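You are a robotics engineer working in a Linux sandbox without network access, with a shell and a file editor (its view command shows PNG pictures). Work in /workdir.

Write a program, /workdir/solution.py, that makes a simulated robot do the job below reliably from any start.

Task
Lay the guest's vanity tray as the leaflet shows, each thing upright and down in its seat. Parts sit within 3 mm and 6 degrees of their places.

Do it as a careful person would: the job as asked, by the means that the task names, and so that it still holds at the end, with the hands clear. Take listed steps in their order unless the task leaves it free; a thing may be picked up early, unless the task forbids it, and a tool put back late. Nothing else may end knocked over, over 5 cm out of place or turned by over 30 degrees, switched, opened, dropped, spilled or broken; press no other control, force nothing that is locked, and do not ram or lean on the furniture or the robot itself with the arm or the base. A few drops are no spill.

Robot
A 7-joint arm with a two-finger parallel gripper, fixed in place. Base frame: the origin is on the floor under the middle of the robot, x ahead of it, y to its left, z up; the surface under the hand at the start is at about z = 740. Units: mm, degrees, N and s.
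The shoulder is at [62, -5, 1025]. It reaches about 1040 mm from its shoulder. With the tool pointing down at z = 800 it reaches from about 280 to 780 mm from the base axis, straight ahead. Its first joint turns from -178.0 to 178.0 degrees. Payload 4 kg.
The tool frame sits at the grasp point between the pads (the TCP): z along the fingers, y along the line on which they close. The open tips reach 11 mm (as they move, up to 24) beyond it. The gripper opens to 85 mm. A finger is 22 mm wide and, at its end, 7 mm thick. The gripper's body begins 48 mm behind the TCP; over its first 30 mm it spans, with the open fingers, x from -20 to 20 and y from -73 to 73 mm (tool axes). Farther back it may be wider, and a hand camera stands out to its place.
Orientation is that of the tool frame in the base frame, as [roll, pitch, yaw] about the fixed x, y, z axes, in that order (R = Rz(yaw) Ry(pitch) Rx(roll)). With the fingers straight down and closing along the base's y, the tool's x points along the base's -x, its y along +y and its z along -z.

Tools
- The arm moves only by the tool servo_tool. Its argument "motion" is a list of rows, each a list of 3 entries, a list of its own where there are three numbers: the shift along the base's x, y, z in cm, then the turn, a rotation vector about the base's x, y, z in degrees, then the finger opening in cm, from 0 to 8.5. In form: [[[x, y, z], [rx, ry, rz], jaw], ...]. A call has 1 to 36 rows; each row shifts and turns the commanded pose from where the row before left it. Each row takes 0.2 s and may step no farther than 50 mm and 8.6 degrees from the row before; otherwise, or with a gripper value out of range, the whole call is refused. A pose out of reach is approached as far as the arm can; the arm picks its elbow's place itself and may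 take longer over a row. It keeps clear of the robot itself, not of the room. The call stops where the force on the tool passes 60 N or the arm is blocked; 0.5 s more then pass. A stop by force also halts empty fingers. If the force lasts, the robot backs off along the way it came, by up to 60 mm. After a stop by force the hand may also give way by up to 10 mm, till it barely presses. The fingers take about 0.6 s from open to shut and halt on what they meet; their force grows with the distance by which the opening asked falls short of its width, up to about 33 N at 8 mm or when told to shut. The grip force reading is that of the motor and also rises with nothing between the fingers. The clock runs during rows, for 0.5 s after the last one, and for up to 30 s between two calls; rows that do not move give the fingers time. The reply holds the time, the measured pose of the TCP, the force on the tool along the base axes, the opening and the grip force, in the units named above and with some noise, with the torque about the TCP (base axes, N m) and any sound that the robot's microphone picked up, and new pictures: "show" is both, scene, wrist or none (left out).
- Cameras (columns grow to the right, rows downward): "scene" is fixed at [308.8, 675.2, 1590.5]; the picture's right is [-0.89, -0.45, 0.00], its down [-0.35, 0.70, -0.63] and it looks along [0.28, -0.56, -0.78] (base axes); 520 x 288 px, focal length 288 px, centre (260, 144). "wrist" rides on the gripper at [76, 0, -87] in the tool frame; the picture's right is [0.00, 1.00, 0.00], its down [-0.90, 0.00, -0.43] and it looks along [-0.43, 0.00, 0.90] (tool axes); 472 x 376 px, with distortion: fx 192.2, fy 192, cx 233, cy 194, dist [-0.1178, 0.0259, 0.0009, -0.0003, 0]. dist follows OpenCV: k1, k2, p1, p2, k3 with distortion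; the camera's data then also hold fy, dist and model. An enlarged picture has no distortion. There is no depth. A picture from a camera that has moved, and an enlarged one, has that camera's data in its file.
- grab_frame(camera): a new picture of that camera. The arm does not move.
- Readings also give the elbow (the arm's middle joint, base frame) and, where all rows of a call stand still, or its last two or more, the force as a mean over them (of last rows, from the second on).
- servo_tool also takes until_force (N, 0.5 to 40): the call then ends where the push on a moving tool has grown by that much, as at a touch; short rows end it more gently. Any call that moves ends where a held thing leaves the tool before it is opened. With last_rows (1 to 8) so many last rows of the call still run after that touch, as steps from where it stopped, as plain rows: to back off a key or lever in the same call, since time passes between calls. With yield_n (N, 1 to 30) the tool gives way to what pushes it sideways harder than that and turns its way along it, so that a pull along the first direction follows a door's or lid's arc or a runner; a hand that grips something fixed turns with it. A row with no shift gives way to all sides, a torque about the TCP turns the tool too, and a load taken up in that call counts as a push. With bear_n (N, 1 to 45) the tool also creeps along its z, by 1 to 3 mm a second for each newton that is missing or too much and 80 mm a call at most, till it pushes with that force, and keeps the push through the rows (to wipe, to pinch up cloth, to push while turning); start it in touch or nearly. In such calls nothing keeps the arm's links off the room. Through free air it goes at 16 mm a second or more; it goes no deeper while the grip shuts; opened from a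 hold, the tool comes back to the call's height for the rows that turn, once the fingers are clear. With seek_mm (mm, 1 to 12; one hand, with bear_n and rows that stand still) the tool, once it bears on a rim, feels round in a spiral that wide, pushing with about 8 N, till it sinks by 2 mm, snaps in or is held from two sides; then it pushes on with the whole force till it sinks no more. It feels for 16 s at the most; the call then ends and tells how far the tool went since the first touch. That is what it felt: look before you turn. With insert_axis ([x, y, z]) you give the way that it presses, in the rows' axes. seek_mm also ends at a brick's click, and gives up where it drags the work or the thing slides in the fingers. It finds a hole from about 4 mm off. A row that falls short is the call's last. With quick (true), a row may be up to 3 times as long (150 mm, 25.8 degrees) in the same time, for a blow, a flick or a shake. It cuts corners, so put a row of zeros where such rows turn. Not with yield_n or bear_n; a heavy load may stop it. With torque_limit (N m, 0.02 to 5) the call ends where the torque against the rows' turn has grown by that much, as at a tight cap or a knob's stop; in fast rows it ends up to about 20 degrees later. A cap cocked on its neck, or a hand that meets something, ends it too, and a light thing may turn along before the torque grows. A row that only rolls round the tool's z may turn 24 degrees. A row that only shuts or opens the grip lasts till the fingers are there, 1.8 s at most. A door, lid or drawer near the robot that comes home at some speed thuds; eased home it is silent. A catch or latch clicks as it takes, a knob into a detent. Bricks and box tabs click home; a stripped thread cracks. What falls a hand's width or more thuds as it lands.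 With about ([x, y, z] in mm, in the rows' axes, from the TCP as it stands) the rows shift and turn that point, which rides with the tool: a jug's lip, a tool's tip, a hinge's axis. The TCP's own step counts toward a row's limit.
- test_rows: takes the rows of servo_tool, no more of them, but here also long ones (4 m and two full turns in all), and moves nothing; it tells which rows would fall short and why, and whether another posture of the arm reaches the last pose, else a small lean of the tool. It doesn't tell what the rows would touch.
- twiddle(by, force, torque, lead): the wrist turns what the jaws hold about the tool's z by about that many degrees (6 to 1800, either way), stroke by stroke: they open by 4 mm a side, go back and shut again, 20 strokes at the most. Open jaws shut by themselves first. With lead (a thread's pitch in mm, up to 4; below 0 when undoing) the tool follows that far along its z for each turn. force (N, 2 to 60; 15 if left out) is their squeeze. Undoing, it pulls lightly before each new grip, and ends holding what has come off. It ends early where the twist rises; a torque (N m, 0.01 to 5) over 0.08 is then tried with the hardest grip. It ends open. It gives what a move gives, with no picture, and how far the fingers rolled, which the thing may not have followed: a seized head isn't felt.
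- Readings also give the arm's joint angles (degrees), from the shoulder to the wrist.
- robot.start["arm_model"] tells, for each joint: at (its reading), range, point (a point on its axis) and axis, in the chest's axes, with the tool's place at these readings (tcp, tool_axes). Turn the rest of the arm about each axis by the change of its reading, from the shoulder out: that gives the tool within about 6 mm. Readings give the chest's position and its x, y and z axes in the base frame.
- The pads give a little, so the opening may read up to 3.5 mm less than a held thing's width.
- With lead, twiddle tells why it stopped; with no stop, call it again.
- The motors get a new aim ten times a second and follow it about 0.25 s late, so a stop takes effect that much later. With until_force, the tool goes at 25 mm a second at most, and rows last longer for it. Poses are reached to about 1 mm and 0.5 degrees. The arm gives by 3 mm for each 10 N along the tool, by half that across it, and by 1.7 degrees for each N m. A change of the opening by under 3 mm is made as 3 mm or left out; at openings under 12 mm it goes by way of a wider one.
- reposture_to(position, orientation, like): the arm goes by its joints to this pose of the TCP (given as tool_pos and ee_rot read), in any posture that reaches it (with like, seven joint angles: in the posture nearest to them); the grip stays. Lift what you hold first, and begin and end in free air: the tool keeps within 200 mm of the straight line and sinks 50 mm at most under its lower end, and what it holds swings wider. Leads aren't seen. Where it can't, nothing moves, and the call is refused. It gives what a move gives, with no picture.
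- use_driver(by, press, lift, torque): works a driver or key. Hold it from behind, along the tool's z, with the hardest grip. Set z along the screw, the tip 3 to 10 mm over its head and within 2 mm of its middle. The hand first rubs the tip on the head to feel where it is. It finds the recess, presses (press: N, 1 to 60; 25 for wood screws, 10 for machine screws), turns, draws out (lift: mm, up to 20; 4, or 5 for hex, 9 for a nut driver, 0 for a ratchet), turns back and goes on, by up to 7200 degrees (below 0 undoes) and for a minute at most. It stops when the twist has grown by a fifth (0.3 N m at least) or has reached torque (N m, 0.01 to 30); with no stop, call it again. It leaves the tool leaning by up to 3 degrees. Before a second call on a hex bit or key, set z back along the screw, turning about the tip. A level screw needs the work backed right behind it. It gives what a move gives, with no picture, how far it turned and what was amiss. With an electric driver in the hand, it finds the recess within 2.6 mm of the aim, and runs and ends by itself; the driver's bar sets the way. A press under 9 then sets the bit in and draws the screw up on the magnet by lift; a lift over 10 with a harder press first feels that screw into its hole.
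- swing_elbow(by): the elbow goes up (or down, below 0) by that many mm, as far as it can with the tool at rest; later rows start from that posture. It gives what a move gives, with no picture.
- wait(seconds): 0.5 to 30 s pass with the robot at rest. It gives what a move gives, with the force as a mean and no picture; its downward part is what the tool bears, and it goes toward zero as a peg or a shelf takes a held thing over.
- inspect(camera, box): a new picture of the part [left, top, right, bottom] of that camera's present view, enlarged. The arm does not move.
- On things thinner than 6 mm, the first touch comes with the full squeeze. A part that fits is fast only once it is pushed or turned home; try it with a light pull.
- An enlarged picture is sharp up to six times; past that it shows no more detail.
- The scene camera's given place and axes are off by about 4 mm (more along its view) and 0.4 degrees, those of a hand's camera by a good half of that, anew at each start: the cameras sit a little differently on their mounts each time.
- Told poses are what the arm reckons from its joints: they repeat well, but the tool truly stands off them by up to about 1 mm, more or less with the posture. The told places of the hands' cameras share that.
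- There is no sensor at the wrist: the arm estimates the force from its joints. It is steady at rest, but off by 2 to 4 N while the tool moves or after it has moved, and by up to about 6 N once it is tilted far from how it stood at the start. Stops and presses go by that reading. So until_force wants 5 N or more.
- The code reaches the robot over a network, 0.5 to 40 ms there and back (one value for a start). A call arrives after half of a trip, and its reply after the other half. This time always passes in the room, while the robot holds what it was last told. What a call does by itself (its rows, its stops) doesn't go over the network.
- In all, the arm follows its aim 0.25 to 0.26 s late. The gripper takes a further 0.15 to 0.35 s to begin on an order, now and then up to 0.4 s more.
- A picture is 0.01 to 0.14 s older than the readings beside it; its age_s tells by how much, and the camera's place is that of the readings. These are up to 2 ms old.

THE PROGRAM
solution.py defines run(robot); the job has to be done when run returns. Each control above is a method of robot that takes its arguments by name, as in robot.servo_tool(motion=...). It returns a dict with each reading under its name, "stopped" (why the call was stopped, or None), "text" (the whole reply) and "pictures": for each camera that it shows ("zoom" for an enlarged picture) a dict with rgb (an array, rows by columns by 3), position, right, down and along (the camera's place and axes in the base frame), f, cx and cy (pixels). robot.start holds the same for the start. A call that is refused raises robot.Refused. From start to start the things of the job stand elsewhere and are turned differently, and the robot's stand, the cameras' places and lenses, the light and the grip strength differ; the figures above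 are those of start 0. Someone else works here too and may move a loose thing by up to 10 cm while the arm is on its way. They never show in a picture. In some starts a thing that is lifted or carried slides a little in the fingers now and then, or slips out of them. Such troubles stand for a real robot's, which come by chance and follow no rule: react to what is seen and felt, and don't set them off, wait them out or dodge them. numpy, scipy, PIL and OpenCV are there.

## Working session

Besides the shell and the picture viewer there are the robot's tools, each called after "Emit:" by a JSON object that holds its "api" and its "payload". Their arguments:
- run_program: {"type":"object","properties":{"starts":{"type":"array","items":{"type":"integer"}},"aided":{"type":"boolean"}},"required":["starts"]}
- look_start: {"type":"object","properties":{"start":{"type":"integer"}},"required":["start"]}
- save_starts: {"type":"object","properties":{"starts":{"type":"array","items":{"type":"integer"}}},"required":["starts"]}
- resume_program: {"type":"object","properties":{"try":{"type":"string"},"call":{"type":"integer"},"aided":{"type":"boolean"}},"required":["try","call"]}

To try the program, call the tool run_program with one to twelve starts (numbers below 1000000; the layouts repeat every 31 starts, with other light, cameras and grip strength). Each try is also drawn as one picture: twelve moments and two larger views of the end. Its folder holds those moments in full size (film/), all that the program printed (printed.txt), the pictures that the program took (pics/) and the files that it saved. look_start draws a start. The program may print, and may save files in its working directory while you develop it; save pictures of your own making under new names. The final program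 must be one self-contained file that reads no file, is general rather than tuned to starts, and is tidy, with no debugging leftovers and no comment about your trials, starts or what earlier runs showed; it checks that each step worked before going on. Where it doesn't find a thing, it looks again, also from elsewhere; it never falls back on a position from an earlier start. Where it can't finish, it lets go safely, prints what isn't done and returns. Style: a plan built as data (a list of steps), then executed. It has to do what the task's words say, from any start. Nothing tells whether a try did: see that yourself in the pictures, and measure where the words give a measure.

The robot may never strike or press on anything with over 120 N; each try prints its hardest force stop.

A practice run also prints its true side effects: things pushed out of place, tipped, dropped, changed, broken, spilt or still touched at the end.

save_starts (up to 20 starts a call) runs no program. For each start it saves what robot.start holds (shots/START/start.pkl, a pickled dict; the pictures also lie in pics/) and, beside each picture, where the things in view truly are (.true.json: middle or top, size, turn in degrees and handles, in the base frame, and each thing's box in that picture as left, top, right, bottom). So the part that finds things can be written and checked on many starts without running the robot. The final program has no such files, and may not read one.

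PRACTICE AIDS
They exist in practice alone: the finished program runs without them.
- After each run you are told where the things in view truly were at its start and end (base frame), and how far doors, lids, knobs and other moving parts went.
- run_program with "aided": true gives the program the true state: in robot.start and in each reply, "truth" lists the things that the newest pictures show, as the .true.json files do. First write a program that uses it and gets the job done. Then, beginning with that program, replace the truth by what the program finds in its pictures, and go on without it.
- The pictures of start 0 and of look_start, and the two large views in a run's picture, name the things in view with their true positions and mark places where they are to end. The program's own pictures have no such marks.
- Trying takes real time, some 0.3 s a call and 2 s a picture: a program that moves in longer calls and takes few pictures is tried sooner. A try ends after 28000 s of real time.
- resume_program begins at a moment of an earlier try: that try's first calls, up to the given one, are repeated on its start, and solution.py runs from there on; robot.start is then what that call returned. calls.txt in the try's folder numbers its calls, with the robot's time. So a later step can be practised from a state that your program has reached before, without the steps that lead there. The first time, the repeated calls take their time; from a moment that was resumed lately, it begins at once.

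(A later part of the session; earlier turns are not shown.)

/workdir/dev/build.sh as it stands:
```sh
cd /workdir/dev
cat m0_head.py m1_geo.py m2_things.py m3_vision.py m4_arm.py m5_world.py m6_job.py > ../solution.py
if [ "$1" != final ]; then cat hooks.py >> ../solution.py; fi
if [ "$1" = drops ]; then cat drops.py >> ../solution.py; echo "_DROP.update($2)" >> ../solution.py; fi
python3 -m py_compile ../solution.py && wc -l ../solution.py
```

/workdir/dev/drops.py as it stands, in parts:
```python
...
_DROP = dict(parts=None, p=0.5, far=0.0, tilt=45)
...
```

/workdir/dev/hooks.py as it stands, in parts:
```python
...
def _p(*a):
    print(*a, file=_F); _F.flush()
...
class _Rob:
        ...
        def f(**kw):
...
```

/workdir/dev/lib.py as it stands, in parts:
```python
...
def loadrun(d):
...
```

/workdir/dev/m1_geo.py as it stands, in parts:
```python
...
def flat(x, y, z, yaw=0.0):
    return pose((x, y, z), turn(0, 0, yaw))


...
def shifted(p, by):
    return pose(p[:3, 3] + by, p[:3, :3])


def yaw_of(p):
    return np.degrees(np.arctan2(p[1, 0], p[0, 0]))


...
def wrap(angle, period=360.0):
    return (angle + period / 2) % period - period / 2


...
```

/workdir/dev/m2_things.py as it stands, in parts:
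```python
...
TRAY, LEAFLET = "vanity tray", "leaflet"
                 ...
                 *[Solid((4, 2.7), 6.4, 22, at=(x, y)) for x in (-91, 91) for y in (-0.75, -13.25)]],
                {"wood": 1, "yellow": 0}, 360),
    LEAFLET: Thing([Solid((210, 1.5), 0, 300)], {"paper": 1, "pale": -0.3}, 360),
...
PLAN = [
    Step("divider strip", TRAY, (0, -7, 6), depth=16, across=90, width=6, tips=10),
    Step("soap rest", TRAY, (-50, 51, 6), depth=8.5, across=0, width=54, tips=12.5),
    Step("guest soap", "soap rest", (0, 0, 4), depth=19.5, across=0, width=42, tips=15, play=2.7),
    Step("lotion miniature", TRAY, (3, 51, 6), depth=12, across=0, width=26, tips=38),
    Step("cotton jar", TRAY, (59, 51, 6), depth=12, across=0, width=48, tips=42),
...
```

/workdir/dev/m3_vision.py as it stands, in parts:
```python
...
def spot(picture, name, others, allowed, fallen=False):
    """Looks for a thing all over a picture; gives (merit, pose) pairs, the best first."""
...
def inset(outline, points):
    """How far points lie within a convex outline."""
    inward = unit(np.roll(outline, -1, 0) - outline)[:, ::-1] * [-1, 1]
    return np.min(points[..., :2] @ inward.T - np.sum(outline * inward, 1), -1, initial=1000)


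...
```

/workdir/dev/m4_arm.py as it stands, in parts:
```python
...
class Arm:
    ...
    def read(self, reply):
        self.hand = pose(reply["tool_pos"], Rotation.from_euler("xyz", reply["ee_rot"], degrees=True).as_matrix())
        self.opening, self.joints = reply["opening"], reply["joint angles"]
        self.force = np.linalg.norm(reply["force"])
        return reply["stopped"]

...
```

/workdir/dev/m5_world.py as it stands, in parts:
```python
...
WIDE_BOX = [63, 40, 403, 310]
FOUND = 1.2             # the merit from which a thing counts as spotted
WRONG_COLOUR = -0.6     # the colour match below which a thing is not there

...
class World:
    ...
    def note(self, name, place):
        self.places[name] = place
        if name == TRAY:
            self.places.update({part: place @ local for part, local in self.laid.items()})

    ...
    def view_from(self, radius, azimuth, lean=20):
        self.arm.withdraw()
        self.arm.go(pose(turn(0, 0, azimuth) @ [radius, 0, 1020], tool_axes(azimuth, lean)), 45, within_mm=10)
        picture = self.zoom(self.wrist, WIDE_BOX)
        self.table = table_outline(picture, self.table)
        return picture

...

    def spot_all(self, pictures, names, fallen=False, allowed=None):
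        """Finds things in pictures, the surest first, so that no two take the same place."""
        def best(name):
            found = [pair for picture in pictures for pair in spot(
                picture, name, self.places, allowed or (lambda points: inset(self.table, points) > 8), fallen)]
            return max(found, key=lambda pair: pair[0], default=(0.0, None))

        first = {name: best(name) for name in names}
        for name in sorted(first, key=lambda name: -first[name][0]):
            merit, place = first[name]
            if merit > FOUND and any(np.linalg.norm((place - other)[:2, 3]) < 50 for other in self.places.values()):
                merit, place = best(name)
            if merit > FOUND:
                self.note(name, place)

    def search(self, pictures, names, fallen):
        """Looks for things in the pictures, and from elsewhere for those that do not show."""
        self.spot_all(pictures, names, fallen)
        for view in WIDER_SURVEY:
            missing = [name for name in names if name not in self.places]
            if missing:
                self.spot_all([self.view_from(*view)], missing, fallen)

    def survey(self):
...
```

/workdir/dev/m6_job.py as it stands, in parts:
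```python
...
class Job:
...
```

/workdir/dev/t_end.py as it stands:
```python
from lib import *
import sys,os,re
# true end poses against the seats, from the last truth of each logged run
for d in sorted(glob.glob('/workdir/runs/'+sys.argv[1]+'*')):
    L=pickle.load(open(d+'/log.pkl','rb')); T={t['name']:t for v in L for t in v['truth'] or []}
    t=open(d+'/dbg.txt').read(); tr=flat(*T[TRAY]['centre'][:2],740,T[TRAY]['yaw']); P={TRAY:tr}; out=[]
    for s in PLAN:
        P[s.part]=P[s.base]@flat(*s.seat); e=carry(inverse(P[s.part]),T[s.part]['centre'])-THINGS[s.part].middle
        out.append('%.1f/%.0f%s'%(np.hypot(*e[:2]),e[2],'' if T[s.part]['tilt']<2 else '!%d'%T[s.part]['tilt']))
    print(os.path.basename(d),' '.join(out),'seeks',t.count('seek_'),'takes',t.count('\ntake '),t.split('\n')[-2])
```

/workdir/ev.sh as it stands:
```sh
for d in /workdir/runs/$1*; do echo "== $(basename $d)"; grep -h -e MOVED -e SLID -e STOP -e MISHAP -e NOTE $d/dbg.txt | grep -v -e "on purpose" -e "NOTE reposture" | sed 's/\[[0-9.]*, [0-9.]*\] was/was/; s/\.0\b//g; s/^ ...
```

Emit:
{"api": "run_program", "payload": {"starts": [31,32,33,34,35,36,37,38,39,40], "aided": true}}

```text
start 31: the program ran to its end; ended at 334 s after 197 calls; force stops 0; side effects: none; picture: runs/020_start31/film.png
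truly, at the start (base frame, mm): vanity tray middle [605.0, 93.0, 751.0], turned -94.0 degrees; divider strip middle [573.0, 299.0, 762.0], turned 172.0 degrees; soap rest middle [526.0, 396.0, 756.0], turned -98.0 degrees; guest soap middle [645.0, 380.0, 760.0], turned -98.0 degrees; lotion miniature middle [583.0, -188.0, 785.0], turned -93.0 degrees; cotton jar middle [664.0, -286.0, 780.0], turned -93.0 degrees; jar stopper middle [574.0, -282.0, 759.0], turned -93.0 degrees; pumice stone middle [507.0, -222.0, 758.0], turned -93.0 degrees; rinsing cup middle [668.0, -192.0, 786.0], turned -93.0 degrees; soap parts tray middle [581.0, 353.0, 748.0], turned -98.0 degrees
truly, at the end (base frame, mm): vanity tray middle [606.0, 93.0, 751.0], turned -94.0 degrees; divider strip middle [599.0, 93.0, 764.0], turned -94.0 degrees; soap rest middle [661.0, 140.0, 758.0], turned -94.0 degrees; guest soap middle [660.0, 139.0, 766.0], turned -94.0 degrees; lotion miniature middle [657.0, 87.0, 787.0], turned -82.0 degrees; cotton jar middle [653.0, 30.0, 782.0], turned -7.0 degrees; jar stopper middle [654.0, 30.0, 825.0], turned -66.0 degrees; pumice stone middle [548.0, 55.0, 760.0], turned 86.0 degrees; rinsing cup middle [554.0, 146.0, 788.0], turned -67.0 degrees; jar parts tray middle [591.0, -236.0, 746.0], turned -93.0 degrees; soap parts tray middle [581.0, 353.0, 748.0], turned -98.0 degrees
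The tray is laid.

start 32: the program ran to its end; ended at 335 s after 204 calls; force stops 0; side effects: none; picture: runs/020_start32/film.png
truly, at the start (base frame, mm): vanity tray middle [609.0, 213.0, 751.0], turned -89.0 degrees; divider strip middle [555.0, 433.0, 762.0], turned 170.0 degrees; soap rest middle [512.0, 532.0, 756.0], turned -100.0 degrees; guest soap middle [630.0, 511.0, 760.0], turned -100.0 degrees; lotion miniature middle [594.0, -27.0, 785.0], turned -79.0 degrees; cotton jar middle [696.0, -102.0, 780.0], turned -79.0 degrees; jar stopper middle [607.0, -120.0, 759.0], turned -79.0 degrees; pumice stone middle [528.0, -77.0, 758.0], turned -79.0 degrees; rinsing cup middle [677.0, -10.0, 786.0], turned -79.0 degrees; soap parts tray middle [565.0, 487.0, 748.0], turned -100.0 degrees
truly, at the end (base frame, mm): vanity tray middle [610.0, 213.0, 751.0], turned -89.0 degrees; divider strip middle [603.0, 213.0, 764.0], turned -89.0 degrees; soap rest middle [661.0, 265.0, 758.0], turned -89.0 degrees; guest soap middle [661.0, 265.0, 766.0], turned -89.0 degrees; lotion miniature middle [662.0, 212.0, 787.0], turned -78.0 degrees; cotton jar middle [663.0, 155.0, 782.0], turned -3.0 degrees; jar stopper middle [664.0, 155.0, 825.0], turned -48.0 degrees; pumice stone middle [555.0, 171.0, 760.0], turned 91.0 degrees; rinsing cup middle [554.0, 263.0, 788.0], turned -48.0 degrees; soap parts tray middle [565.0, 487.0, 748.0], turned -100.0 degrees; jar parts tray middle [613.0, -71.0, 746.0], turned -79.0 degrees
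The tray is laid.

start 33: the program ran to its end; ended at 400 s after 243 calls; force stops 0; side effects: none; picture: runs/020_start33/film.png
truly, at the start (base frame, mm): vanity tray middle [544.0, 154.0, 751.0], turned -98.0 degrees; divider strip middle [525.0, 378.0, 762.0], turned 171.0 degrees; soap rest middle [480.0, 476.0, 756.0], turned -99.0 degrees; guest soap middle [598.0, 457.0, 760.0], turned -99.0 degrees; lotion miniature middle [552.0, -126.0, 785.0], turned -90.0 degrees; cotton jar middle [637.0, -219.0, 780.0], turned -90.0 degrees; jar stopper middle [547.0, -220.0, 759.0], turned -90.0 degrees; pumice stone middle [477.0, -163.0, 758.0], turned -90.0 degrees; rinsing cup middle [637.0, -125.0, 786.0], turned -90.0 degrees; jar parts tray middle [562.0, -173.0, 746.0], turned -90.0 degrees; vanity tray leaflet middle [918.0, 15.0, 873.0], turned -104.0 degrees
truly, at the end (base frame, mm): vanity tray middle [545.0, 155.0, 751.0], turned -98.0 degrees; divider strip middle [538.0, 156.0, 764.0], turned -98.0 degrees; soap rest middle [603.0, 197.0, 758.0], turned -98.0 degrees; guest soap middle [604.0, 196.0, 766.0], turned -99.0 degrees; lotion miniature middle [596.0, 144.0, 787.0], turned -38.0 degrees; cotton jar middle [587.0, 88.0, 782.0], turned -8.0 degrees; jar stopper middle [587.0, 88.0, 825.0], turned -54.0 degrees; pumice stone middle [484.0, 122.0, 760.0], turned 82.0 degrees; rinsing cup middle [497.0, 213.0, 788.0], turned -53.0 degrees; jar parts tray middle [562.0, -173.0, 746.0], turned -90.0 degrees; soap parts tray middle [533.0, 432.0, 748.0], turned -99.0 degrees
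Trouble: the part slipped out of the fingers.
The tray is laid.

start 34: the program ran to its end; ended at 338 s after 196 calls; force stops 0; side effects: none; picture: runs/020_start34/film.png
truly, at the start (base frame, mm): vanity tray middle [639.0, 122.0, 751.0], turned -85.0 degrees; divider strip middle [615.0, 351.0, 762.0], turned 178.0 degrees; soap rest middle [558.0, 443.0, 756.0], turned -92.0 degrees; guest soap middle [678.0, 438.0, 760.0], turned -92.0 degrees; lotion miniature middle [675.0, -144.0, 785.0], turned -84.0 degrees; cotton jar middle [769.0, -230.0, 780.0], turned -84.0 degrees; jar stopper middle [679.0, -238.0, 759.0], turned -84.0 degrees; pumice stone middle [604.0, -189.0, 758.0], turned -84.0 degrees; rinsing cup middle [760.0, -136.0, 786.0], turned -84.0 degrees
truly, at the end (base frame, mm): vanity tray middle [640.0, 122.0, 751.0], turned -85.0 degrees; divider strip middle [633.0, 121.0, 764.0], turned -85.0 degrees; soap rest middle [686.0, 176.0, 758.0], turned -85.0 degrees; guest soap middle [686.0, 176.0, 766.0], turned -85.0 degrees; lotion miniature middle [692.0, 123.0, 787.0], turned -64.0 degrees; cotton jar middle [697.0, 68.0, 782.0], turned 10.0 degrees; jar stopper middle [697.0, 68.0, 825.0], turned -64.0 degrees; pumice stone middle [587.0, 76.0, 760.0], turned 95.0 degrees; rinsing cup middle [580.0, 167.0, 788.0], turned -49.0 degrees; soap parts tray middle [617.0, 405.0, 748.0], turned -92.0 degrees
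The tray is laid.

start 35: the program ran to its end; ended at 337 s after 204 calls; force stops 0; side effects: none; picture: runs/020_start35/film.png
truly, at the start (base frame, mm): vanity tray middle [608.0, 17.0, 751.0], turned -91.0 degrees; divider strip middle [602.0, 231.0, 762.0], turned -159.0 degrees; soap rest middle [514.0, 293.0, 756.0], turned -69.0 degrees; guest soap middle [626.0, 336.0, 760.0], turned -69.0 degrees; lotion miniature middle [608.0, -210.0, 785.0], turned -92.0 degrees; cotton jar middle [689.0, -308.0, 780.0], turned -92.0 degrees; jar stopper middle [599.0, -304.0, 759.0], turned -92.0 degrees; pumice stone middle [532.0, -244.0, 758.0], turned -92.0 degrees; rinsing cup middle [693.0, -214.0, 786.0], turned -92.0 degrees; jar parts tray middle [616.0, -258.0, 746.0], turned -92.0 degrees
truly, at the end (base frame, mm): vanity tray middle [610.0, 17.0, 751.0], turned -91.0 degrees; divider strip middle [603.0, 17.0, 764.0], turned -91.0 degrees; soap rest middle [661.0, 67.0, 758.0], turned -91.0 degrees; guest soap middle [662.0, 66.0, 766.0], turned -91.0 degrees; lotion miniature middle [661.0, 14.0, 787.0], turned -78.0 degrees; cotton jar middle [661.0, -43.0, 782.0], turned -92.0 degrees; jar stopper middle [661.0, -42.0, 825.0], turned -63.0 degrees; pumice stone middle [554.0, -25.0, 760.0], turned -91.0 degrees; rinsing cup middle [554.0, 68.0, 788.0], turned -61.0 degrees; soap parts tray middle [582.0, 282.0, 748.0], turned -69.0 degrees; jar parts tray middle [616.0, -258.0, 746.0], turned -92.0 degrees
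The tray is laid.

start 36: the program ran to its end; ended at 329 s after 195 calls; force stops 0; side effects: none; picture: runs/020_start36/film.png
truly, at the start (base frame, mm): vanity tray middle [605.0, 103.0, 751.0], turned -74.0 degrees; divider strip middle [573.0, 298.0, 762.0], turned 178.0 degrees; soap rest middle [517.0, 390.0, 756.0], turned -92.0 degrees; guest soap middle [637.0, 386.0, 760.0], turned -92.0 degrees; lotion miniature middle [569.0, -169.0, 785.0], turned -79.0 degrees; cotton jar middle [671.0, -244.0, 780.0], turned -79.0 degrees; jar stopper middle [583.0, -262.0, 759.0], turned -79.0 degrees; pumice stone middle [503.0, -220.0, 758.0], turned -79.0 degrees; rinsing cup middle [653.0, -152.0, 786.0], turned -79.0 degrees; soap parts tray middle [576.0, 353.0, 748.0], turned -92.0 degrees
truly, at the end (base frame, mm): vanity tray middle [606.0, 103.0, 751.0], turned -75.0 degrees; divider strip middle [600.0, 100.0, 764.0], turned 105.0 degrees; soap rest middle [643.0, 165.0, 758.0], turned -75.0 degrees; guest soap middle [643.0, 165.0, 766.0], turned -75.0 degrees; lotion miniature middle [657.0, 113.0, 787.0], turned -49.0 degrees; cotton jar middle [672.0, 59.0, 782.0], turned -79.0 degrees; jar stopper middle [672.0, 59.0, 825.0], turned -48.0 degrees; pumice stone middle [564.0, 47.0, 760.0], turned -75.0 degrees; rinsing cup middle [540.0, 136.0, 788.0], turned -49.0 degrees; jar parts tray middle [588.0, -213.0, 746.0], turned -79.0 degrees; soap parts tray middle [576.0, 353.0, 748.0], turned -92.0 degrees
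The tray is laid.

start 37: the program ran to its end; ended at 330 s after 196 calls; force stops 0; side effects: none; picture: runs/020_start37/film.png
truly, at the start (base frame, mm): vanity tray middle [591.0, 73.0, 751.0], turned -73.0 degrees; divider strip middle [561.0, 288.0, 762.0], turned -173.0 degrees; soap rest middle [490.0, 369.0, 756.0], turned -83.0 degrees; guest soap middle [609.0, 385.0, 760.0], turned -83.0 degrees; lotion miniature middle [592.0, -165.0, 785.0], turned -101.0 degrees; cotton jar middle [659.0, -273.0, 780.0], turned -101.0 degrees; jar stopper middle [570.0, -256.0, 759.0], turned -101.0 degrees; pumice stone middle [512.0, -188.0, 758.0], turned -101.0 degrees; rinsing cup middle [676.0, -181.0, 786.0], turned -101.0 degrees; jar parts tray middle [594.0, -213.0, 746.0], turned -101.0 degrees; soap parts tray middle [554.0, 342.0, 748.0], turned -83.0 degrees; vanity tray leaflet middle [931.0, -24.0, 873.0], turned -109.0 degrees
truly, at the end (base frame, mm): vanity tray middle [592.0, 73.0, 751.0], turned -73.0 degrees; divider strip middle [585.0, 70.0, 764.0], turned 106.0 degrees; soap rest middle [627.0, 136.0, 758.0], turned -73.0 degrees; guest soap middle [626.0, 136.0, 766.0], turned -74.0 degrees; lotion miniature middle [642.0, 85.0, 787.0], turned -69.0 degrees; cotton jar middle [657.0, 30.0, 782.0], turned -84.0 degrees; jar stopper middle [658.0, 30.0, 825.0], turned -69.0 degrees; pumice stone middle [550.0, 16.0, 760.0], turned -73.0 degrees; rinsing cup middle [523.0, 105.0, 788.0], turned -70.0 degrees; soap parts tray middle [554.0, 342.0, 748.0], turned -83.0 degrees; jar parts tray middle [594.0, -213.0, 746.0], turned -101.0 degrees
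The tray is laid.

start 38: the program ran to its end; ended at 330 s after 194 calls; force stops 0; side effects: none; picture: runs/020_start38/film.png
truly, at the start (base frame, mm): vanity tray middle [585.0, 190.0, 751.0], turned -92.0 degrees; divider strip middle [588.0, 374.0, 762.0], turned -177.0 degrees; soap rest middle [524.0, 460.0, 756.0], turned -87.0 degrees; guest soap middle [643.0, 467.0, 760.0], turned -87.0 degrees; lotion miniature middle [593.0, -28.0, 785.0], turned -87.0 degrees; cotton jar middle [684.0, -117.0, 780.0], turned -87.0 degrees; jar stopper middle [594.0, -123.0, 759.0], turned -87.0 degrees; pumice stone middle [521.0, -70.0, 758.0], turned -87.0 degrees; rinsing cup middle [678.0, -23.0, 786.0], turned -87.0 degrees
truly, at the end (base frame, mm): vanity tray middle [585.0, 190.0, 751.0], turned -92.0 degrees; divider strip middle [579.0, 190.0, 764.0], turned -92.0 degrees; soap rest middle [639.0, 239.0, 758.0], turned -92.0 degrees; guest soap middle [638.0, 239.0, 766.0], turned -92.0 degrees; lotion miniature middle [637.0, 185.0, 787.0], turned -88.0 degrees; cotton jar middle [634.0, 129.0, 782.0], turned -10.0 degrees; jar stopper middle [635.0, 129.0, 825.0], turned -58.0 degrees; pumice stone middle [529.0, 150.0, 760.0], turned 88.0 degrees; rinsing cup middle [530.0, 241.0, 788.0], turned -58.0 degrees; soap parts tray middle [585.0, 429.0, 748.0], turned -87.0 degrees; jar parts tray middle [606.0, -75.0, 746.0], turned -87.0 degrees
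The tray is laid.

start 39: the program ran to its end; ended at 330 s after 195 calls; force stops 0; side effects: none; picture: runs/020_start39/film.png
truly, at the start (base frame, mm): vanity tray middle [561.0, 165.0, 751.0], turned -97.0 degrees; divider strip middle [472.0, 384.0, 762.0], turned 161.0 degrees; soap rest middle [444.0, 489.0, 756.0], turned -109.0 degrees; guest soap middle [558.0, 450.0, 760.0], turned -109.0 degrees; lotion miniature middle [528.0, -84.0, 785.0], turned -70.0 degrees; cotton jar middle [639.0, -144.0, 780.0], turned -70.0 degrees; jar stopper middle [555.0, -175.0, 759.0], turned -70.0 degrees; pumice stone middle [469.0, -145.0, 758.0], turned -70.0 degrees; rinsing cup middle [608.0, -56.0, 786.0], turned -70.0 degrees; soap parts tray middle [490.0, 436.0, 748.0], turned -109.0 degrees
truly, at the end (base frame, mm): vanity tray middle [562.0, 165.0, 751.0], turned -97.0 degrees; divider strip middle [555.0, 166.0, 764.0], turned -97.0 degrees; soap rest middle [619.0, 208.0, 758.0], turned -97.0 degrees; guest soap middle [620.0, 208.0, 766.0], turned -97.0 degrees; lotion miniature middle [613.0, 156.0, 787.0], turned -62.0 degrees; cotton jar middle [607.0, 101.0, 782.0], turned -17.0 degrees; jar stopper middle [607.0, 100.0, 825.0], turned -47.0 degrees; pumice stone middle [502.0, 131.0, 760.0], turned 83.0 degrees; rinsing cup middle [513.0, 221.0, 788.0], turned -47.0 degrees; jar parts tray middle [553.0, -125.0, 746.0], turned -70.0 degrees; soap parts tray middle [490.0, 436.0, 748.0], turned -109.0 degrees
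The tray is laid.

start 40: the program ran to its end; ended at 337 s after 196 calls; force stops 0; side effects: none; picture: runs/020_start40/film.png
truly, at the start (base frame, mm): vanity tray middle [608.0, 221.0, 751.0], turned -99.0 degrees; divider strip middle [578.0, 463.0, 762.0], turned -174.0 degrees; soap rest middle [509.0, 547.0, 756.0], turned -84.0 degrees; guest soap middle [629.0, 559.0, 760.0], turned -84.0 degrees; lotion miniature middle [611.0, -5.0, 785.0], turned -106.0 degrees; cotton jar middle [668.0, -118.0, 780.0], turned -106.0 degrees; jar stopper middle [581.0, -94.0, 759.0], turned -106.0 degrees; pumice stone middle [529.0, -21.0, 758.0], turned -106.0 degrees; rinsing cup middle [693.0, -28.0, 786.0], turned -106.0 degrees; jar parts tray middle [608.0, -53.0, 746.0], turned -106.0 degrees
truly, at the end (base frame, mm): vanity tray middle [609.0, 221.0, 751.0], turned -99.0 degrees; divider strip middle [602.0, 222.0, 764.0], turned -98.0 degrees; soap rest middle [667.0, 263.0, 758.0], turned -99.0 degrees; guest soap middle [667.0, 263.0, 766.0], turned -99.0 degrees; lotion miniature middle [660.0, 211.0, 787.0], turned -69.0 degrees; cotton jar middle [651.0, 155.0, 782.0], turned -99.0 degrees; jar stopper middle [651.0, 155.0, 825.0], turned -69.0 degrees; pumice stone middle [548.0, 189.0, 760.0], turned -99.0 degrees; rinsing cup middle [561.0, 280.0, 788.0], turned -69.0 degrees; jar parts tray middle [608.0, -53.0, 746.0], turned -106.0 degrees; soap parts tray middle [573.0, 518.0, 748.0], turned -84.0 degrees
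The tray is laid.
```

```bash
cd /workdir; bash ev.sh 020 12; cd dev; python3 t_end.py 020
```

```text
== 020_start31
== 020_start32
MOVED pumice stone [574, -113, 758] yaw -79 tilt 0 was [528, -77, 758]
NOTE approach false pumice stone
== 020_start33
MOVED pumice stone [534, -178, 758] yaw -96 tilt 0 was [477, -163, 758]
MOVED pumice stone [559, -184, 758] yaw -95 tilt 0 was [534, -178, 758]
NOTE approach false pumice stone
MOVED pumice stone [567, -186, 758] yaw -95 tilt 0 was [559, -184, 758]
NOTE approach false pumice stone
STOP stopped in row 5: the held thing left the tool
MISHAP put the part slipped out of the fingers
NOTE seated false pumice stone
SLID pumice stone [-0.1, -0.1, 4.7] tilt 2 was 0
SLID rinsing cup [0.1, -0.5, 9.3] tilt 0 was 0
== 020_start34
== 020_start35
MOVED soap rest [540, 258, 756] yaw -69 tilt 0 was [514, 293, 756]
NOTE approach false soap rest
SLID soap rest [0.2, -0.2, 3.3] tilt 0 was 0
SLID pumice stone [-0.2, 0.4, 3.3] tilt 0 was 0
SLID rinsing cup [0.8, -0.3, 6.3] tilt 0 was 0
== 020_start36
== 020_start37
== 020_start38
== 020_start39
== 020_start40
020_start31 0.5/0 0.9/0 0.5/0 0.6/0 0.6/0 1.4/0 0.8/0 0.9/-0 seeks 0 takes 8 END cpu 33.6
020_start32 0.1/0 1.4/0 1.4/0 1.5/0 1.0/0 2.0/0 1.0/0 1.3/-0 seeks 0 takes 8 END cpu 34.4
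020_start33 0.1/0 0.7/0 2.1/0 1.3/0 1.5/0 1.5/0 0.9/0 0.9/-0 seeks 0 takes 9 END cpu 44.0
020_start34 0.4/0 0.5/0 0.5/0 1.0/0 1.1/0 1.1/0 1.1/0 0.2/-0 seeks 0 takes 8 END cpu 33.5
020_start35 0.1/0 1.2/0 0.2/0 0.9/0 1.0/0 1.4/0 1.2/0 0.9/-0 seeks 0 takes 8 END cpu 34.9
020_start36 1.4/0 0.8/0 0.8/0 1.0/0 1.5/0 1.5/0 1.5/0 1.3/-0 seeks 0 takes 8 END cpu 33.2
020_start37 1.0/0 0.9/0 0.3/0 0.4/0 1.8/0 1.5/0 0.9/0 1.0/-0 seeks 0 takes 8 END cpu 33.8
020_start38 1.0/0 1.5/0 0.9/0 1.2/0 0.3/0 1.1/0 1.4/0 1.2/-0 seeks 0 takes 8 END cpu 34.6
020_start39 0.2/0 0.5/0 1.4/0 0.8/0 1.8/0 1.6/0 1.1/0 0.7/-0 seeks 0 takes 8 END cpu 33.7
020_start40 0.1/0 0.6/0 0.6/0 1.4/0 0.9/0 0.9/0 1.1/0 1.0/-0 seeks 0 takes 8 END cpu 33.9
```

```bash
cd /workdir/dev; cat >> drops.py <<'E'

_take1 = Job.take
def _take(self, name, grasp):
    _take1(self, name, grasp)
    w = self.world
    if _DROP.get('tray') and 'traymoved' not in _ST:
        if 'when' not in _ST: _ST['when'] = np.random.default_rng(int(abs(w.places[TRAY][0, 3]) * 7)).integers(0, 8)
        if name == PLAN[_ST['when']].part:
            _ST['traymoved'] = 1; rng = np.random.default_rng(int(abs(w.places[TRAY][1, 3]) * 7)); a = rng.uniform(0, 6.3); d = rng.uniform(15, 80)
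            w.note(TRAY, shifted(w.places[TRAY] @ flat(0, 0, 0, rng.uniform(-10, 10)), [d * np.cos(a), d * np.sin(a), 0]))
            grasp.target = shifted(grasp.target, [d * np.cos(a), d * np.sin(a), 0])
            _p('   NOTE tray belief moved', name, round(d))
Job.take = _take
E
bash build.sh drops "p=0,tray=1"
```

```text
1705 ../solution.py
```

Emit:
{"api": "run_program", "payload": {"starts": [41,42,43,44,45], "aided": true}}

```text
start 41: the program ran to its end; ended at 468 s after 273 calls; force stops 0; side effects: none; picture: runs/021_start41/film.png
truly, at the start (base frame, mm): vanity tray middle [610.0, 130.0, 751.0], turned -92.0 degrees; divider strip middle [568.0, 333.0, 762.0], turned 171.0 degrees; soap rest middle [524.0, 432.0, 756.0], turned -99.0 degrees; guest soap middle [642.0, 412.0, 760.0], turned -99.0 degrees; lotion miniature middle [585.0, -92.0, 785.0], turned -99.0 degrees; cotton jar middle [654.0, -198.0, 780.0], turned -99.0 degrees; jar stopper middle [566.0, -184.0, 759.0], turned -99.0 degrees; pumice stone middle [505.0, -116.0, 758.0], turned -99.0 degrees; rinsing cup middle [669.0, -105.0, 786.0], turned -99.0 degrees; soap parts tray middle [577.0, 387.0, 748.0], turned -99.0 degrees; jar parts tray middle [588.0, -140.0, 746.0], turned -99.0 degrees
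truly, at the end (base frame, mm): vanity tray middle [610.0, 130.0, 751.0], turned -92.0 degrees; divider strip middle [604.0, 130.0, 764.0], turned -92.0 degrees; soap rest middle [664.0, 178.0, 758.0], turned -92.0 degrees; guest soap middle [664.0, 177.0, 766.0], turned -92.0 degrees; lotion miniature middle [662.0, 125.0, 787.0], turned -90.0 degrees; cotton jar middle [659.0, 68.0, 782.0], turned -11.0 degrees; jar stopper middle [660.0, 68.0, 825.0], turned -118.0 degrees; pumice stone middle [554.0, 89.0, 760.0], turned 88.0 degrees; rinsing cup middle [557.0, 182.0, 788.0], turned -72.0 degrees; jar parts tray middle [588.0, -140.0, 746.0], turned -99.0 degrees; soap parts tray middle [577.0, 387.0, 748.0], turned -99.0 degrees
Trouble: the part slipped out of the fingers.
Trouble: the tray is gone from its place.
The tray is laid.

start 42: the program ran to its end; ended at 457 s after 262 calls; force stops 0; side effects: none; picture: runs/021_start42/film.png
truly, at the start (base frame, mm): vanity tray middle [662.0, 14.0, 751.0], turned -94.0 degrees; divider strip middle [679.0, 263.0, 762.0], turned -154.0 degrees; soap rest middle [586.0, 318.0, 756.0], turned -64.0 degrees; guest soap middle [693.0, 371.0, 760.0], turned -64.0 degrees; lotion miniature middle [626.0, -179.0, 785.0], turned -88.0 degrees; cotton jar middle [715.0, -269.0, 780.0], turned -88.0 degrees; jar stopper middle [625.0, -273.0, 759.0], turned -88.0 degrees; pumice stone middle [553.0, -219.0, 758.0], turned -88.0 degrees; rinsing cup middle [711.0, -175.0, 786.0], turned -88.0 degrees; soap parts tray middle [655.0, 313.0, 748.0], turned -64.0 degrees
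truly, at the end (base frame, mm): vanity tray middle [663.0, 14.0, 751.0], turned -94.0 degrees; divider strip middle [656.0, 15.0, 764.0], turned -94.0 degrees; soap rest middle [718.0, 60.0, 758.0], turned -94.0 degrees; guest soap middle [717.0, 61.0, 766.0], turned -94.0 degrees; lotion miniature middle [715.0, 7.0, 787.0], turned -77.0 degrees; cotton jar middle [711.0, -49.0, 782.0], turned -2.0 degrees; jar stopper middle [711.0, -49.0, 825.0], turned -61.0 degrees; pumice stone middle [490.0, 189.0, 754.0], turned 24.0 degrees; rinsing cup middle [711.0, -175.0, 786.0], turned -88.0 degrees; soap parts tray middle [655.0, 313.0, 748.0], turned -64.0 degrees; jar parts tray middle [638.0, -225.0, 746.0], turned -88.0 degrees
Trouble: the tray is gone from its place.
Trouble: the tray does not show.
Trouble: the tray does not show.
Trouble: the tray does not show.
Trouble: the tray does not show.
Trouble: the tray does not show.
Not laid: pumice stone, rinsing cup.

start 43: the program ran to its end; ended at 304 s after 162 calls; force stops 0; side effects: none; picture: runs/021_start43/film.png
truly, at the start (base frame, mm): vanity tray middle [543.0, 135.0, 751.0], turned -88.0 degrees; divider strip middle [498.0, 335.0, 762.0], turned -169.0 degrees; soap rest middle [422.0, 411.0, 756.0], turned -79.0 degrees; guest soap middle [540.0, 435.0, 760.0], turned -79.0 degrees; lotion miniature middle [541.0, -86.0, 785.0], turned -86.0 degrees; cotton jar middle [633.0, -174.0, 780.0], turned -86.0 degrees; jar stopper middle [543.0, -180.0, 759.0], turned -86.0 degrees; pumice stone middle [469.0, -128.0, 758.0], turned -86.0 degrees; rinsing cup middle [626.0, -80.0, 786.0], turned -86.0 degrees; jar parts tray middle [555.0, -132.0, 746.0], turned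 -86.0 degrees
truly, at the end (base frame, mm): vanity tray middle [543.0, 135.0, 751.0], turned -88.0 degrees; divider strip middle [536.0, 135.0, 764.0], turned -89.0 degrees; soap rest middle [593.0, 186.0, 758.0], turned -88.0 degrees; guest soap middle [538.0, 437.0, 760.0], turned -80.0 degrees; lotion miniature middle [541.0, -86.0, 785.0], turned -86.0 degrees; cotton jar middle [633.0, -174.0, 780.0], turned -86.0 degrees; jar stopper middle [543.0, -180.0, 759.0], turned -86.0 degrees; pumice stone middle [469.0, -128.0, 758.0], turned -86.0 degrees; rinsing cup middle [626.0, -80.0, 786.0], turned -86.0 degrees; jar parts tray middle [555.0, -132.0, 746.0], turned -86.0 degrees; soap parts tray middle [488.0, 388.0, 748.0], turned -79.0 degrees; vanity tray leaflet middle [885.0, 191.0, 873.0], turned -73.0 degrees
Trouble: the part slipped out of the fingers.
Trouble: the tray does not show.
Trouble: the tray does not show.
Trouble: the tray does not show.
Trouble: the tray does not show.
Trouble: the tray does not show.
Not laid: guest soap, lotion miniature, cotton jar, jar stopper, pumice stone, rinsing cup.

start 44: the program ran to its end; ended at 356 s after 209 calls; force stops 0; side effects: none; picture: runs/021_start44/film.png
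truly, at the start (base frame, mm): vanity tray middle [718.0, 125.0, 751.0], turned -89.0 degrees; divider strip middle [640.0, 317.0, 762.0], turned -176.0 degrees; soap rest middle [573.0, 402.0, 756.0], turned -86.0 degrees; guest soap middle [693.0, 412.0, 760.0], turned -86.0 degrees; lotion miniature middle [698.0, -87.0, 785.0], turned -75.0 degrees; cotton jar middle [804.0, -156.0, 780.0], turned -75.0 degrees; jar stopper middle [717.0, -179.0, 759.0], turned -75.0 degrees; pumice stone middle [635.0, -143.0, 758.0], turned -75.0 degrees; rinsing cup middle [780.0, -65.0, 786.0], turned -75.0 degrees
truly, at the end (base frame, mm): vanity tray middle [719.0, 125.0, 751.0], turned -89.0 degrees; divider strip middle [712.0, 124.0, 764.0], turned -89.0 degrees; soap rest middle [770.0, 177.0, 758.0], turned -89.0 degrees; guest soap middle [770.0, 177.0, 766.0], turned -89.0 degrees; lotion miniature middle [771.0, 123.0, 787.0], turned -44.0 degrees; cotton jar middle [772.0, 67.0, 782.0], turned -74.0 degrees; jar stopper middle [772.0, 67.0, 825.0], turned -59.0 degrees; pumice stone middle [665.0, 83.0, 760.0], turned 91.0 degrees; rinsing cup middle [663.0, 175.0, 788.0], turned -59.0 degrees; soap parts tray middle [636.0, 372.0, 748.0], turned -86.0 degrees; jar parts tray middle [720.0, -130.0, 746.0], turned -75.0 degrees
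The tray is laid.

start 45: the program ran to its end; ended at 481 s after 277 calls; force stops 0; side effects: none; picture: runs/021_start45/film.png
truly, at the start (base frame, mm): vanity tray middle [587.0, 120.0, 751.0], turned -94.0 degrees; divider strip middle [551.0, 305.0, 762.0], turned 179.0 degrees; soap rest middle [493.0, 395.0, 756.0], turned -91.0 degrees; guest soap middle [613.0, 394.0, 760.0], turned -91.0 degrees; lotion miniature middle [610.0, -104.0, 785.0], turned -80.0 degrees; cotton jar middle [709.0, -183.0, 780.0], turned -80.0 degrees; jar stopper middle [621.0, -198.0, 759.0], turned -80.0 degrees; pumice stone middle [542.0, -153.0, 758.0], turned -80.0 degrees; rinsing cup middle [694.0, -90.0, 786.0], turned -80.0 degrees; jar parts tray middle [627.0, -149.0, 746.0], turned -80.0 degrees
truly, at the end (base frame, mm): vanity tray middle [588.0, 120.0, 751.0], turned -94.0 degrees; divider strip middle [581.0, 120.0, 764.0], turned -94.0 degrees; soap rest middle [642.0, 167.0, 758.0], turned -93.0 degrees; guest soap middle [643.0, 167.0, 766.0], turned -93.0 degrees; lotion miniature middle [640.0, 114.0, 787.0], turned -69.0 degrees; cotton jar middle [635.0, 58.0, 782.0], turned -9.0 degrees; jar stopper middle [635.0, 58.0, 825.0], turned -50.0 degrees; pumice stone middle [530.0, 83.0, 760.0], turned 87.0 degrees; rinsing cup middle [536.0, 173.0, 788.0], turned -39.0 degrees; soap parts tray middle [552.0, 360.0, 748.0], turned -91.0 degrees; jar parts tray middle [627.0, -149.0, 746.0], turned -80.0 degrees
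Trouble: the tray is gone from its place.
Trouble: the tray does not show.
Trouble: the tray does not show.
The tray is laid.
```

```bash
cd /workdir; bash ev.sh 021 12; grep -h "spot vanity" runs/021_start42/dbg.txt runs/021_start43/dbg.txt runs/021_start45/dbg.txt | cut -c1-100 | head -30; cat dev/show.py
```

```text
== 021_start41
SLID soap rest [0.5, 0.2, 4.5] tilt 1 was 0
STOP stopped in row 6: the held thing left the tool
MISHAP put the part slipped out of the fingers
NOTE seated false guest soap
SLID guest soap [-0.4, -0.3, 6.4] tilt 0 was 0
NOTE tray belief moved lotion miniature 60
MISHAP put the tray is gone from its place
MOVED jar stopper [625, -171, 759] yaw -102 tilt 0 was [566, -184, 759]
NOTE approach false jar stopper
== 021_start42
MOVED soap rest [604, 294, 756] yaw -64 tilt 0 was [586, 318, 756]
NOTE approach false soap rest
NOTE tray belief moved pumice stone 74
MISHAP put the tray is gone from its place
MISHAP take_stock the tray does not show
MISHAP take_stock the tray does not show
MISHAP take_stock the tray does not show
MISHAP take_stock the tray does not show
MISHAP take_stock the tray does not show
== 021_start43
NOTE tray belief moved guest soap 55
STOP stopped in row 6: the held thing left the tool
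MISHAP put the part slipped out of the fingers
MISHAP take_stock the tray does not show
MISHAP take_stock the tray does not show
MISHAP take_stock the tray does not show
MISHAP take_stock the tray does not show
MISHAP take_stock the tray does not show
== 021_start44
MOVED cotton jar [777, -143, 780] yaw -75 tilt 0 was [804, -156, 780]
NOTE approach false cotton jar
NOTE tray belief moved cotton jar 15
== 021_start45
NOTE tray belief moved jar stopper 28
MISHAP put the tray is gone from its place
MISHAP take_stock the tray does not show
MISHAP take_stock the tray does not show
      spot vanity tray 1.84 [662.2, 16.0, 742.7] yaw -93.7 tilt 0.0
      spot vanity tray 1.79 [661.6, 15.3, 742.0] yaw -93.7 tilt 0.0
      spot vanity tray 1.20 [660.3, 14.8, 742.2] yaw -93.7 tilt 0.0
      spot vanity tray 1.13 [661.8, 14.3, 740.0] yaw -93.9 tilt 0.0
      spot vanity tray 1.15 [661.9, 13.5, 739.6] yaw -93.9 tilt 0.0
      spot vanity tray 1.15 [661.4, 14.4, 740.8] yaw -93.7 tilt 0.0
      spot vanity tray 1.16 [662.7, 14.5, 740.0] yaw -93.9 tilt 0.0
      spot vanity tray 1.13 [661.3, 13.4, 739.4] yaw -94.0 tilt 0.0
      spot vanity tray 1.16 [661.2, 14.0, 740.7] yaw -93.8 tilt 0.0
      spot vanity tray 1.12 [661.6, 13.2, 739.5] yaw -94.1 tilt 0.0
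      spot vanity tray 1.13 [662.0, 14.4, 739.8] yaw -93.9 tilt 0.0
      spot vanity tray 1.13 [661.8, 14.3, 739.7] yaw -93.9 tilt 0.0
      spot vanity tray 1.15 [661.3, 14.4, 740.8] yaw -93.7 tilt 0.0
      spot vanity tray 1.17 [662.7, 14.3, 739.7] yaw -93.9 tilt 0.0
      spot vanity tray 1.13 [661.5, 13.4, 739.5] yaw -93.9 tilt 0.0
      spot vanity tray 1.17 [661.2, 14.0, 740.2] yaw -93.8 tilt 0.0
      spot vanity tray 1.12 [661.7, 13.4, 739.4] yaw -94.1 tilt 0.0
      spot vanity tray 1.12 [661.9, 14.3, 739.8] yaw -93.8 tilt 0.0
      spot vanity tray 1.14 [661.8, 14.0, 739.4] yaw -93.9 tilt 0.0
      spot vanity tray 1.13 [661.1, 14.8, 740.7] yaw -93.8 tilt 0.0
      spot vanity tray 1.15 [662.6, 14.1, 739.9] yaw -93.9 tilt 0.0
      spot vanity tray 1.12 [661.6, 13.2, 739.4] yaw -93.9 tilt 0.0
      spot vanity tray 1.17 [661.3, 13.8, 740.5] yaw -93.8 tilt 0.0
      spot vanity tray 1.12 [661.8, 13.4, 739.4] yaw -94.1 tilt 0.0
      spot vanity tray 1.13 [661.8, 14.3, 739.9] yaw -93.9 tilt 0.0
      spot vanity tray 1.14 [661.8, 13.8, 739.5] yaw -93.9 tilt 0.0
      spot vanity tray 1.13 [662.0, 14.2, 740.8] yaw -93.8 tilt 0.0
      spot vanity tray 1.17 [662.7, 14.7, 740.1] yaw -93.9 tilt 0.0
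      spot vanity tray 1.12 [661.5, 12.9, 739.4] yaw -94.0 tilt 0.0
      spot vanity tray 1.17 [661.0, 14.2, 740.3] yaw -93.8 tilt 0.0
from lib import *
import sys
# show.py k cols run:idx,idx ...   (r: raw)
k=float(sys.argv[1]); ims=[]
for a in sys.argv[3:]:
  run_,idx=a.split(':'); L=loadrun(run_)
  for i in idx.split(','):
    raw=i.endswith('r'); v=L[int(i.rstrip('r'))]; best={}
    for f in v['fits']:
        if f[0] not in best or f[2]>best[f[0]][2]+.04: best[f[0]]=f
    oth=dict(v['places']); oth.update({n:f[1] for n,f in best.items()})
    im=draw(v['P'],[] if raw else [(n,f[1]) for n,f in best.items()],oth,k=k)
    cv2.putText(im,run_[4:]+':'+i,(5,22),0,.7,(255,255,255),2); ims.append(im)
grid(ims,int(sys.argv[2]),'a.png')
```

```bash
cd /workdir; grep -n -e "spot vanity" -e MISHAP -e take_stock runs/021_start43/dbg.txt | cut -c1-100 | head -14; grep -n -A30 -m1 "^take_stock" runs/021_start43/dbg.txt | grep pic | head -4;  grep -n -e "spot vanity" -e MISHAP -e take_stock runs/021_start45/dbg.txt | cut -c1-100 | sed -n '3,12p'
```

```text
10:      spot vanity tray 1.39 [550.6, 135.1, 738.8] yaw -88.5 tilt 0.0
11:      spot vanity tray 1.42 [547.3, 136.8, 739.4] yaw -88.6 tilt 0.0
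12:      spot vanity tray 1.54 [543.5, 139.6, 736.9] yaw -88.8 tilt 0.0
165:MISHAP put the part slipped out of the fingers
169:take_stock
179:      spot vanity tray 1.18 [545.5, 135.5, 739.7] yaw -88.8 tilt 0.0
180:      spot vanity tray 1.02 [542.9, 134.8, 740.0] yaw -88.7 tilt 0.0
181:      spot vanity tray 1.01 [540.8, 133.9, 738.8] yaw -88.9 tilt 0.0
188:      spot vanity tray 1.07 [540.5, 132.9, 739.6] yaw -88.9 tilt 0.0
191:      spot vanity tray 0.98 [542.9, 133.4, 740.3] yaw -88.8 tilt 0.0
194:      spot vanity tray 1.08 [545.4, 132.8, 740.2] yaw -88.5 tilt 0.0
197:      spot vanity tray 0.99 [542.6, 136.5, 739.1] yaw -88.4 tilt 0.0
198:MISHAP take_stock the tray does not show
200:take_stock
171-  #73 pic 26
173-  #75 pic 27
175-  #77 pic 28
183-  #79 pic 29
12:      spot vanity tray 1.69 [587.7, 121.9, 740.3] yaw -93.6 tilt 0.0
317:MISHAP put the tray is gone from its place
335:take_stock
345:      spot vanity tray 1.14 [588.5, 120.2, 740.1] yaw -93.6 tilt 0.0
346:      spot vanity tray 1.12 [589.1, 120.9, 740.8] yaw -93.6 tilt 0.0
349:      spot vanity tray 0.92 [689.1, 121.6, 738.5] yaw -2.9 tilt 0.0
354:      spot vanity tray 1.17 [589.0, 120.7, 740.3] yaw -93.5 tilt 0.0
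357:      spot vanity tray 0.93 [588.4, 119.5, 741.2] yaw -93.5 tilt 0.0
360:      spot vanity tray 1.06 [587.3, 120.8, 739.6] yaw -93.2 tilt 0.0
363:      spot vanity tray 1.09 [589.0, 120.0, 739.3] yaw -93.3 tilt 0.0
```

```bash
cd /workdir; cat > dev/t_merit.py <<'E'
import glob,re,sys,collections
R=collections.defaultdict(list)
for d in sorted(glob.glob('/workdir/runs/0[012]*')):
    try: t=open(d+'/dbg.txt').read()
    except: continue
    if int(d.split('/')[-1][:3])<int(sys.argv[1]): continue
    t=t.split('\nlay ')[0]; b={}
    for n,m in re.findall(r'spot ([a-z ]+) ([0-9.]+) ',t): b[n]=max(b.get(n,0),float(m))
    for n,m in b.items(): R[n].append((m,d.split('/')[-1][:3]+'_'+d.split('start')[1]))
for n,v in R.items(): v.sort(); print(n,len(v),' '.join('%.2f(%s)'%x for x in v[:5]),'median',v[len(v)//2][0])
E
python3 dev/t_merit.py 12; cd dev; python3 show.py 1 3 021_start43:1r,2r,3r,26r,27r,28r
```

```text
leaflet 43 1.21(013_14) 1.25(016_6) 1.26(013_12) 1.26(017_5) 1.27(014_2) median 1.72
vanity tray 43 1.48(014_3) 1.50(017_5) 1.51(016_6) 1.52(016_5) 1.54(013_15) median 1.67
divider strip 43 1.63(016_6) 1.63(018_11) 1.64(020_38) 1.64(021_42) 1.65(013_18) median 1.69
soap rest 43 1.66(016_6) 1.70(014_3) 1.72(014_4) 1.73(016_5) 1.74(013_1) median 1.79
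guest soap 43 1.31(017_9) 1.33(020_40) 1.49(013_18) 1.50(013_19) 1.51(018_14) median 1.56
lotion miniature 43 1.42(021_43) 1.49(020_40) 1.54(013_1) 1.56(017_9) 1.57(016_8) median 1.71
cotton jar 43 1.23(013_15) 1.27(018_15) 1.27(019_15) 1.40(014_3) 1.52(013_16) median 1.7
jar stopper 43 1.69(018_11) 1.73(013_18) 1.73(014_0) 1.73(019_11) 1.73(021_43) median 1.81
pumice stone 43 1.44(021_45) 1.49(014_3) 1.49(019_16) 1.50(020_32) 1.52(013_1) median 1.68
rinsing cup 43 1.52(013_16) 1.53(020_36) 1.55(019_16) 1.55(020_33) 1.56(014_0) median 1.66
```

View /workdir/v/a.png

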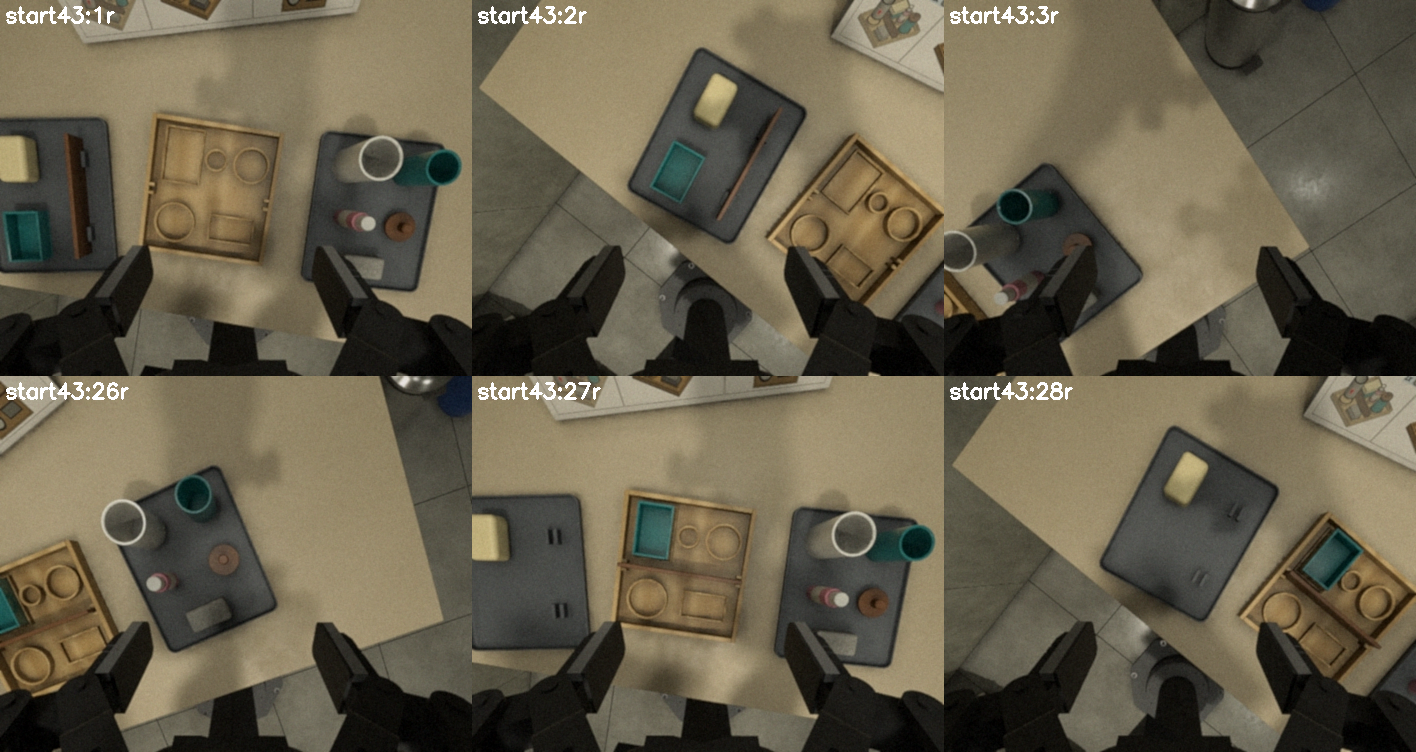

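```bash
cd /workdir/dev; cat > ed.py <<'E'
def sub(f,a,b):
    s=open(f).read(); assert s.count(a)==1,(f,a,s.count(a)); open(f,'w').write(s.replace(a,b))
E
python3 - <<'E'
from ed import sub
sub('m2_things.py','''{"wood": 1, "yellow": 0}, 360),''','''{"wood": 1, "yellow": 0, "brown": 0.3, "teal": 0, "pink": 0, "pale": 0, "black": 0}, 360),''')
sub('m5_world.py','''FOUND = 1.2             # the merit from which a thing counts as spotted
''','''FOUND, FAINT = 1.2, 1.0     # the merit from which a thing counts as spotted, at once and as a last resort
''')
sub('m5_world.py','''WRONG_COLOUR = -0.6     # the''','''WRONG_COLOUR = -0.6         # the''')
sub('m5_world.py','''    def spot_all(self, pictures, names, fallen=False, allowed=None):
        """Finds things in pictures, the surest first, so that no two take the same place."""''','''    def spot_all(self, pictures, names, fallen=False, allowed=None, least=FOUND):
        """Finds those of these things that are missing, the surest first, so that no two take the same place."""''')
sub('m5_world.py','''        first = {name: best(name) for name in names}''','''        first = {name: best(name) for name in names if name not in self.places}''')
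sub('m5_world.py','''            if merit > FOUND and any(''','''            if merit > least and any(''')
sub('m5_world.py','''            if merit > FOUND:
''','''            if merit > least:
''')
sub('m5_world.py','''            missing = [name for name in names if name not in self.places]
            if missing:
                self.spot_all([self.view_from(*view)], missing, fallen)
''','''            if set(names) - set(self.places):
                pictures = pictures + [self.view_from(*view)]
                self.spot_all(pictures[-1:], names, fallen)
        self.spot_all(pictures, names, fallen, least=FAINT)
''')
E
cat > t_tray.py <<'E'
from lib import *
import sys
for d in sys.argv[1:]:
    L=loadrun(d); out=[]; T={}
    for i,v in enumerate(L):
        T.update(v['T'])
        if v['cam']=='wrist' and v['hand'][2,3]>1010 and abs(v['P'].f-L[1]['P'].f)<1 and len(out)<9 and (i<4 or len(v['laid'])>0):
            if v['P'].camera.tint is None: v['P'].camera.tint=L[-1]['tint']
            o={n:p for n,p in v['places'].items() if n!=TRAY and n not in v['laid']}
            r=spot(v['P'],TRAY,o,lambda p: inset(L[-1]['table'],p)>8)
            t=T.get(TRAY)
            if r and t: out.append('%d:%.2f%s'%(len(v['laid']),r[0][0],'' if np.linalg.norm(r[0][1][:2,3]-t['centre'][:2])<12 and abs(wrap(yaw_of(r[0][1])-t['yaw']))<5 else 'X'))
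    print(d,' '.join(out))
E
python3 t_tray.py 021_start41 021_start42 021_start43 021_start45 020_start33 017_start5 016_start6 019_start15 014_start3
```

```text
021_start41 0:1.53 0:1.72 0:1.68 2:1.50 2:1.48 2:1.42 3:1.49 3:1.51 3:1.40
021_start42 0:1.84 0:1.79 0:1.21 6:1.36 6:1.35 6:1.17 6:1.20 6:1.35 6:1.20
021_start43 0:1.39 0:1.43 0:1.54 2:1.26 2:1.21 2:1.21 2:1.19 2:1.19 2:1.09
021_start45 0:1.62 0:1.72 0:1.70 5:1.30 5:1.33 5:1.29 5:0.92X 5:0.96X 5:1.18
020_start33 0:1.41 0:1.73 0:1.68 6:1.14 6:1.29 6:1.13
017_start5 0:1.50 0:1.46 0:1.51 0:0.69X 3:1.44 3:1.17 3:1.26 4:1.38 4:1.11
016_start6 0:1.51 0:1.36 0:1.40 2:1.33 2:1.12 2:1.18 3:1.34 3:1.09 3:1.13
019_start15 0:1.49 0:1.54 0:1.32 1:1.45 1:1.51 1:1.27 5:1.28 5:1.13 5:1.16
014_start3 0:1.36 0:1.48 0:1.49 1:1.39 1:1.33 1:1.31 2:1.41 2:1.34 2:1.28
```

```bash
cd /workdir/dev; bash build.sh drops "p=0,tray=1"
```

```text
1706 ../solution.py
```

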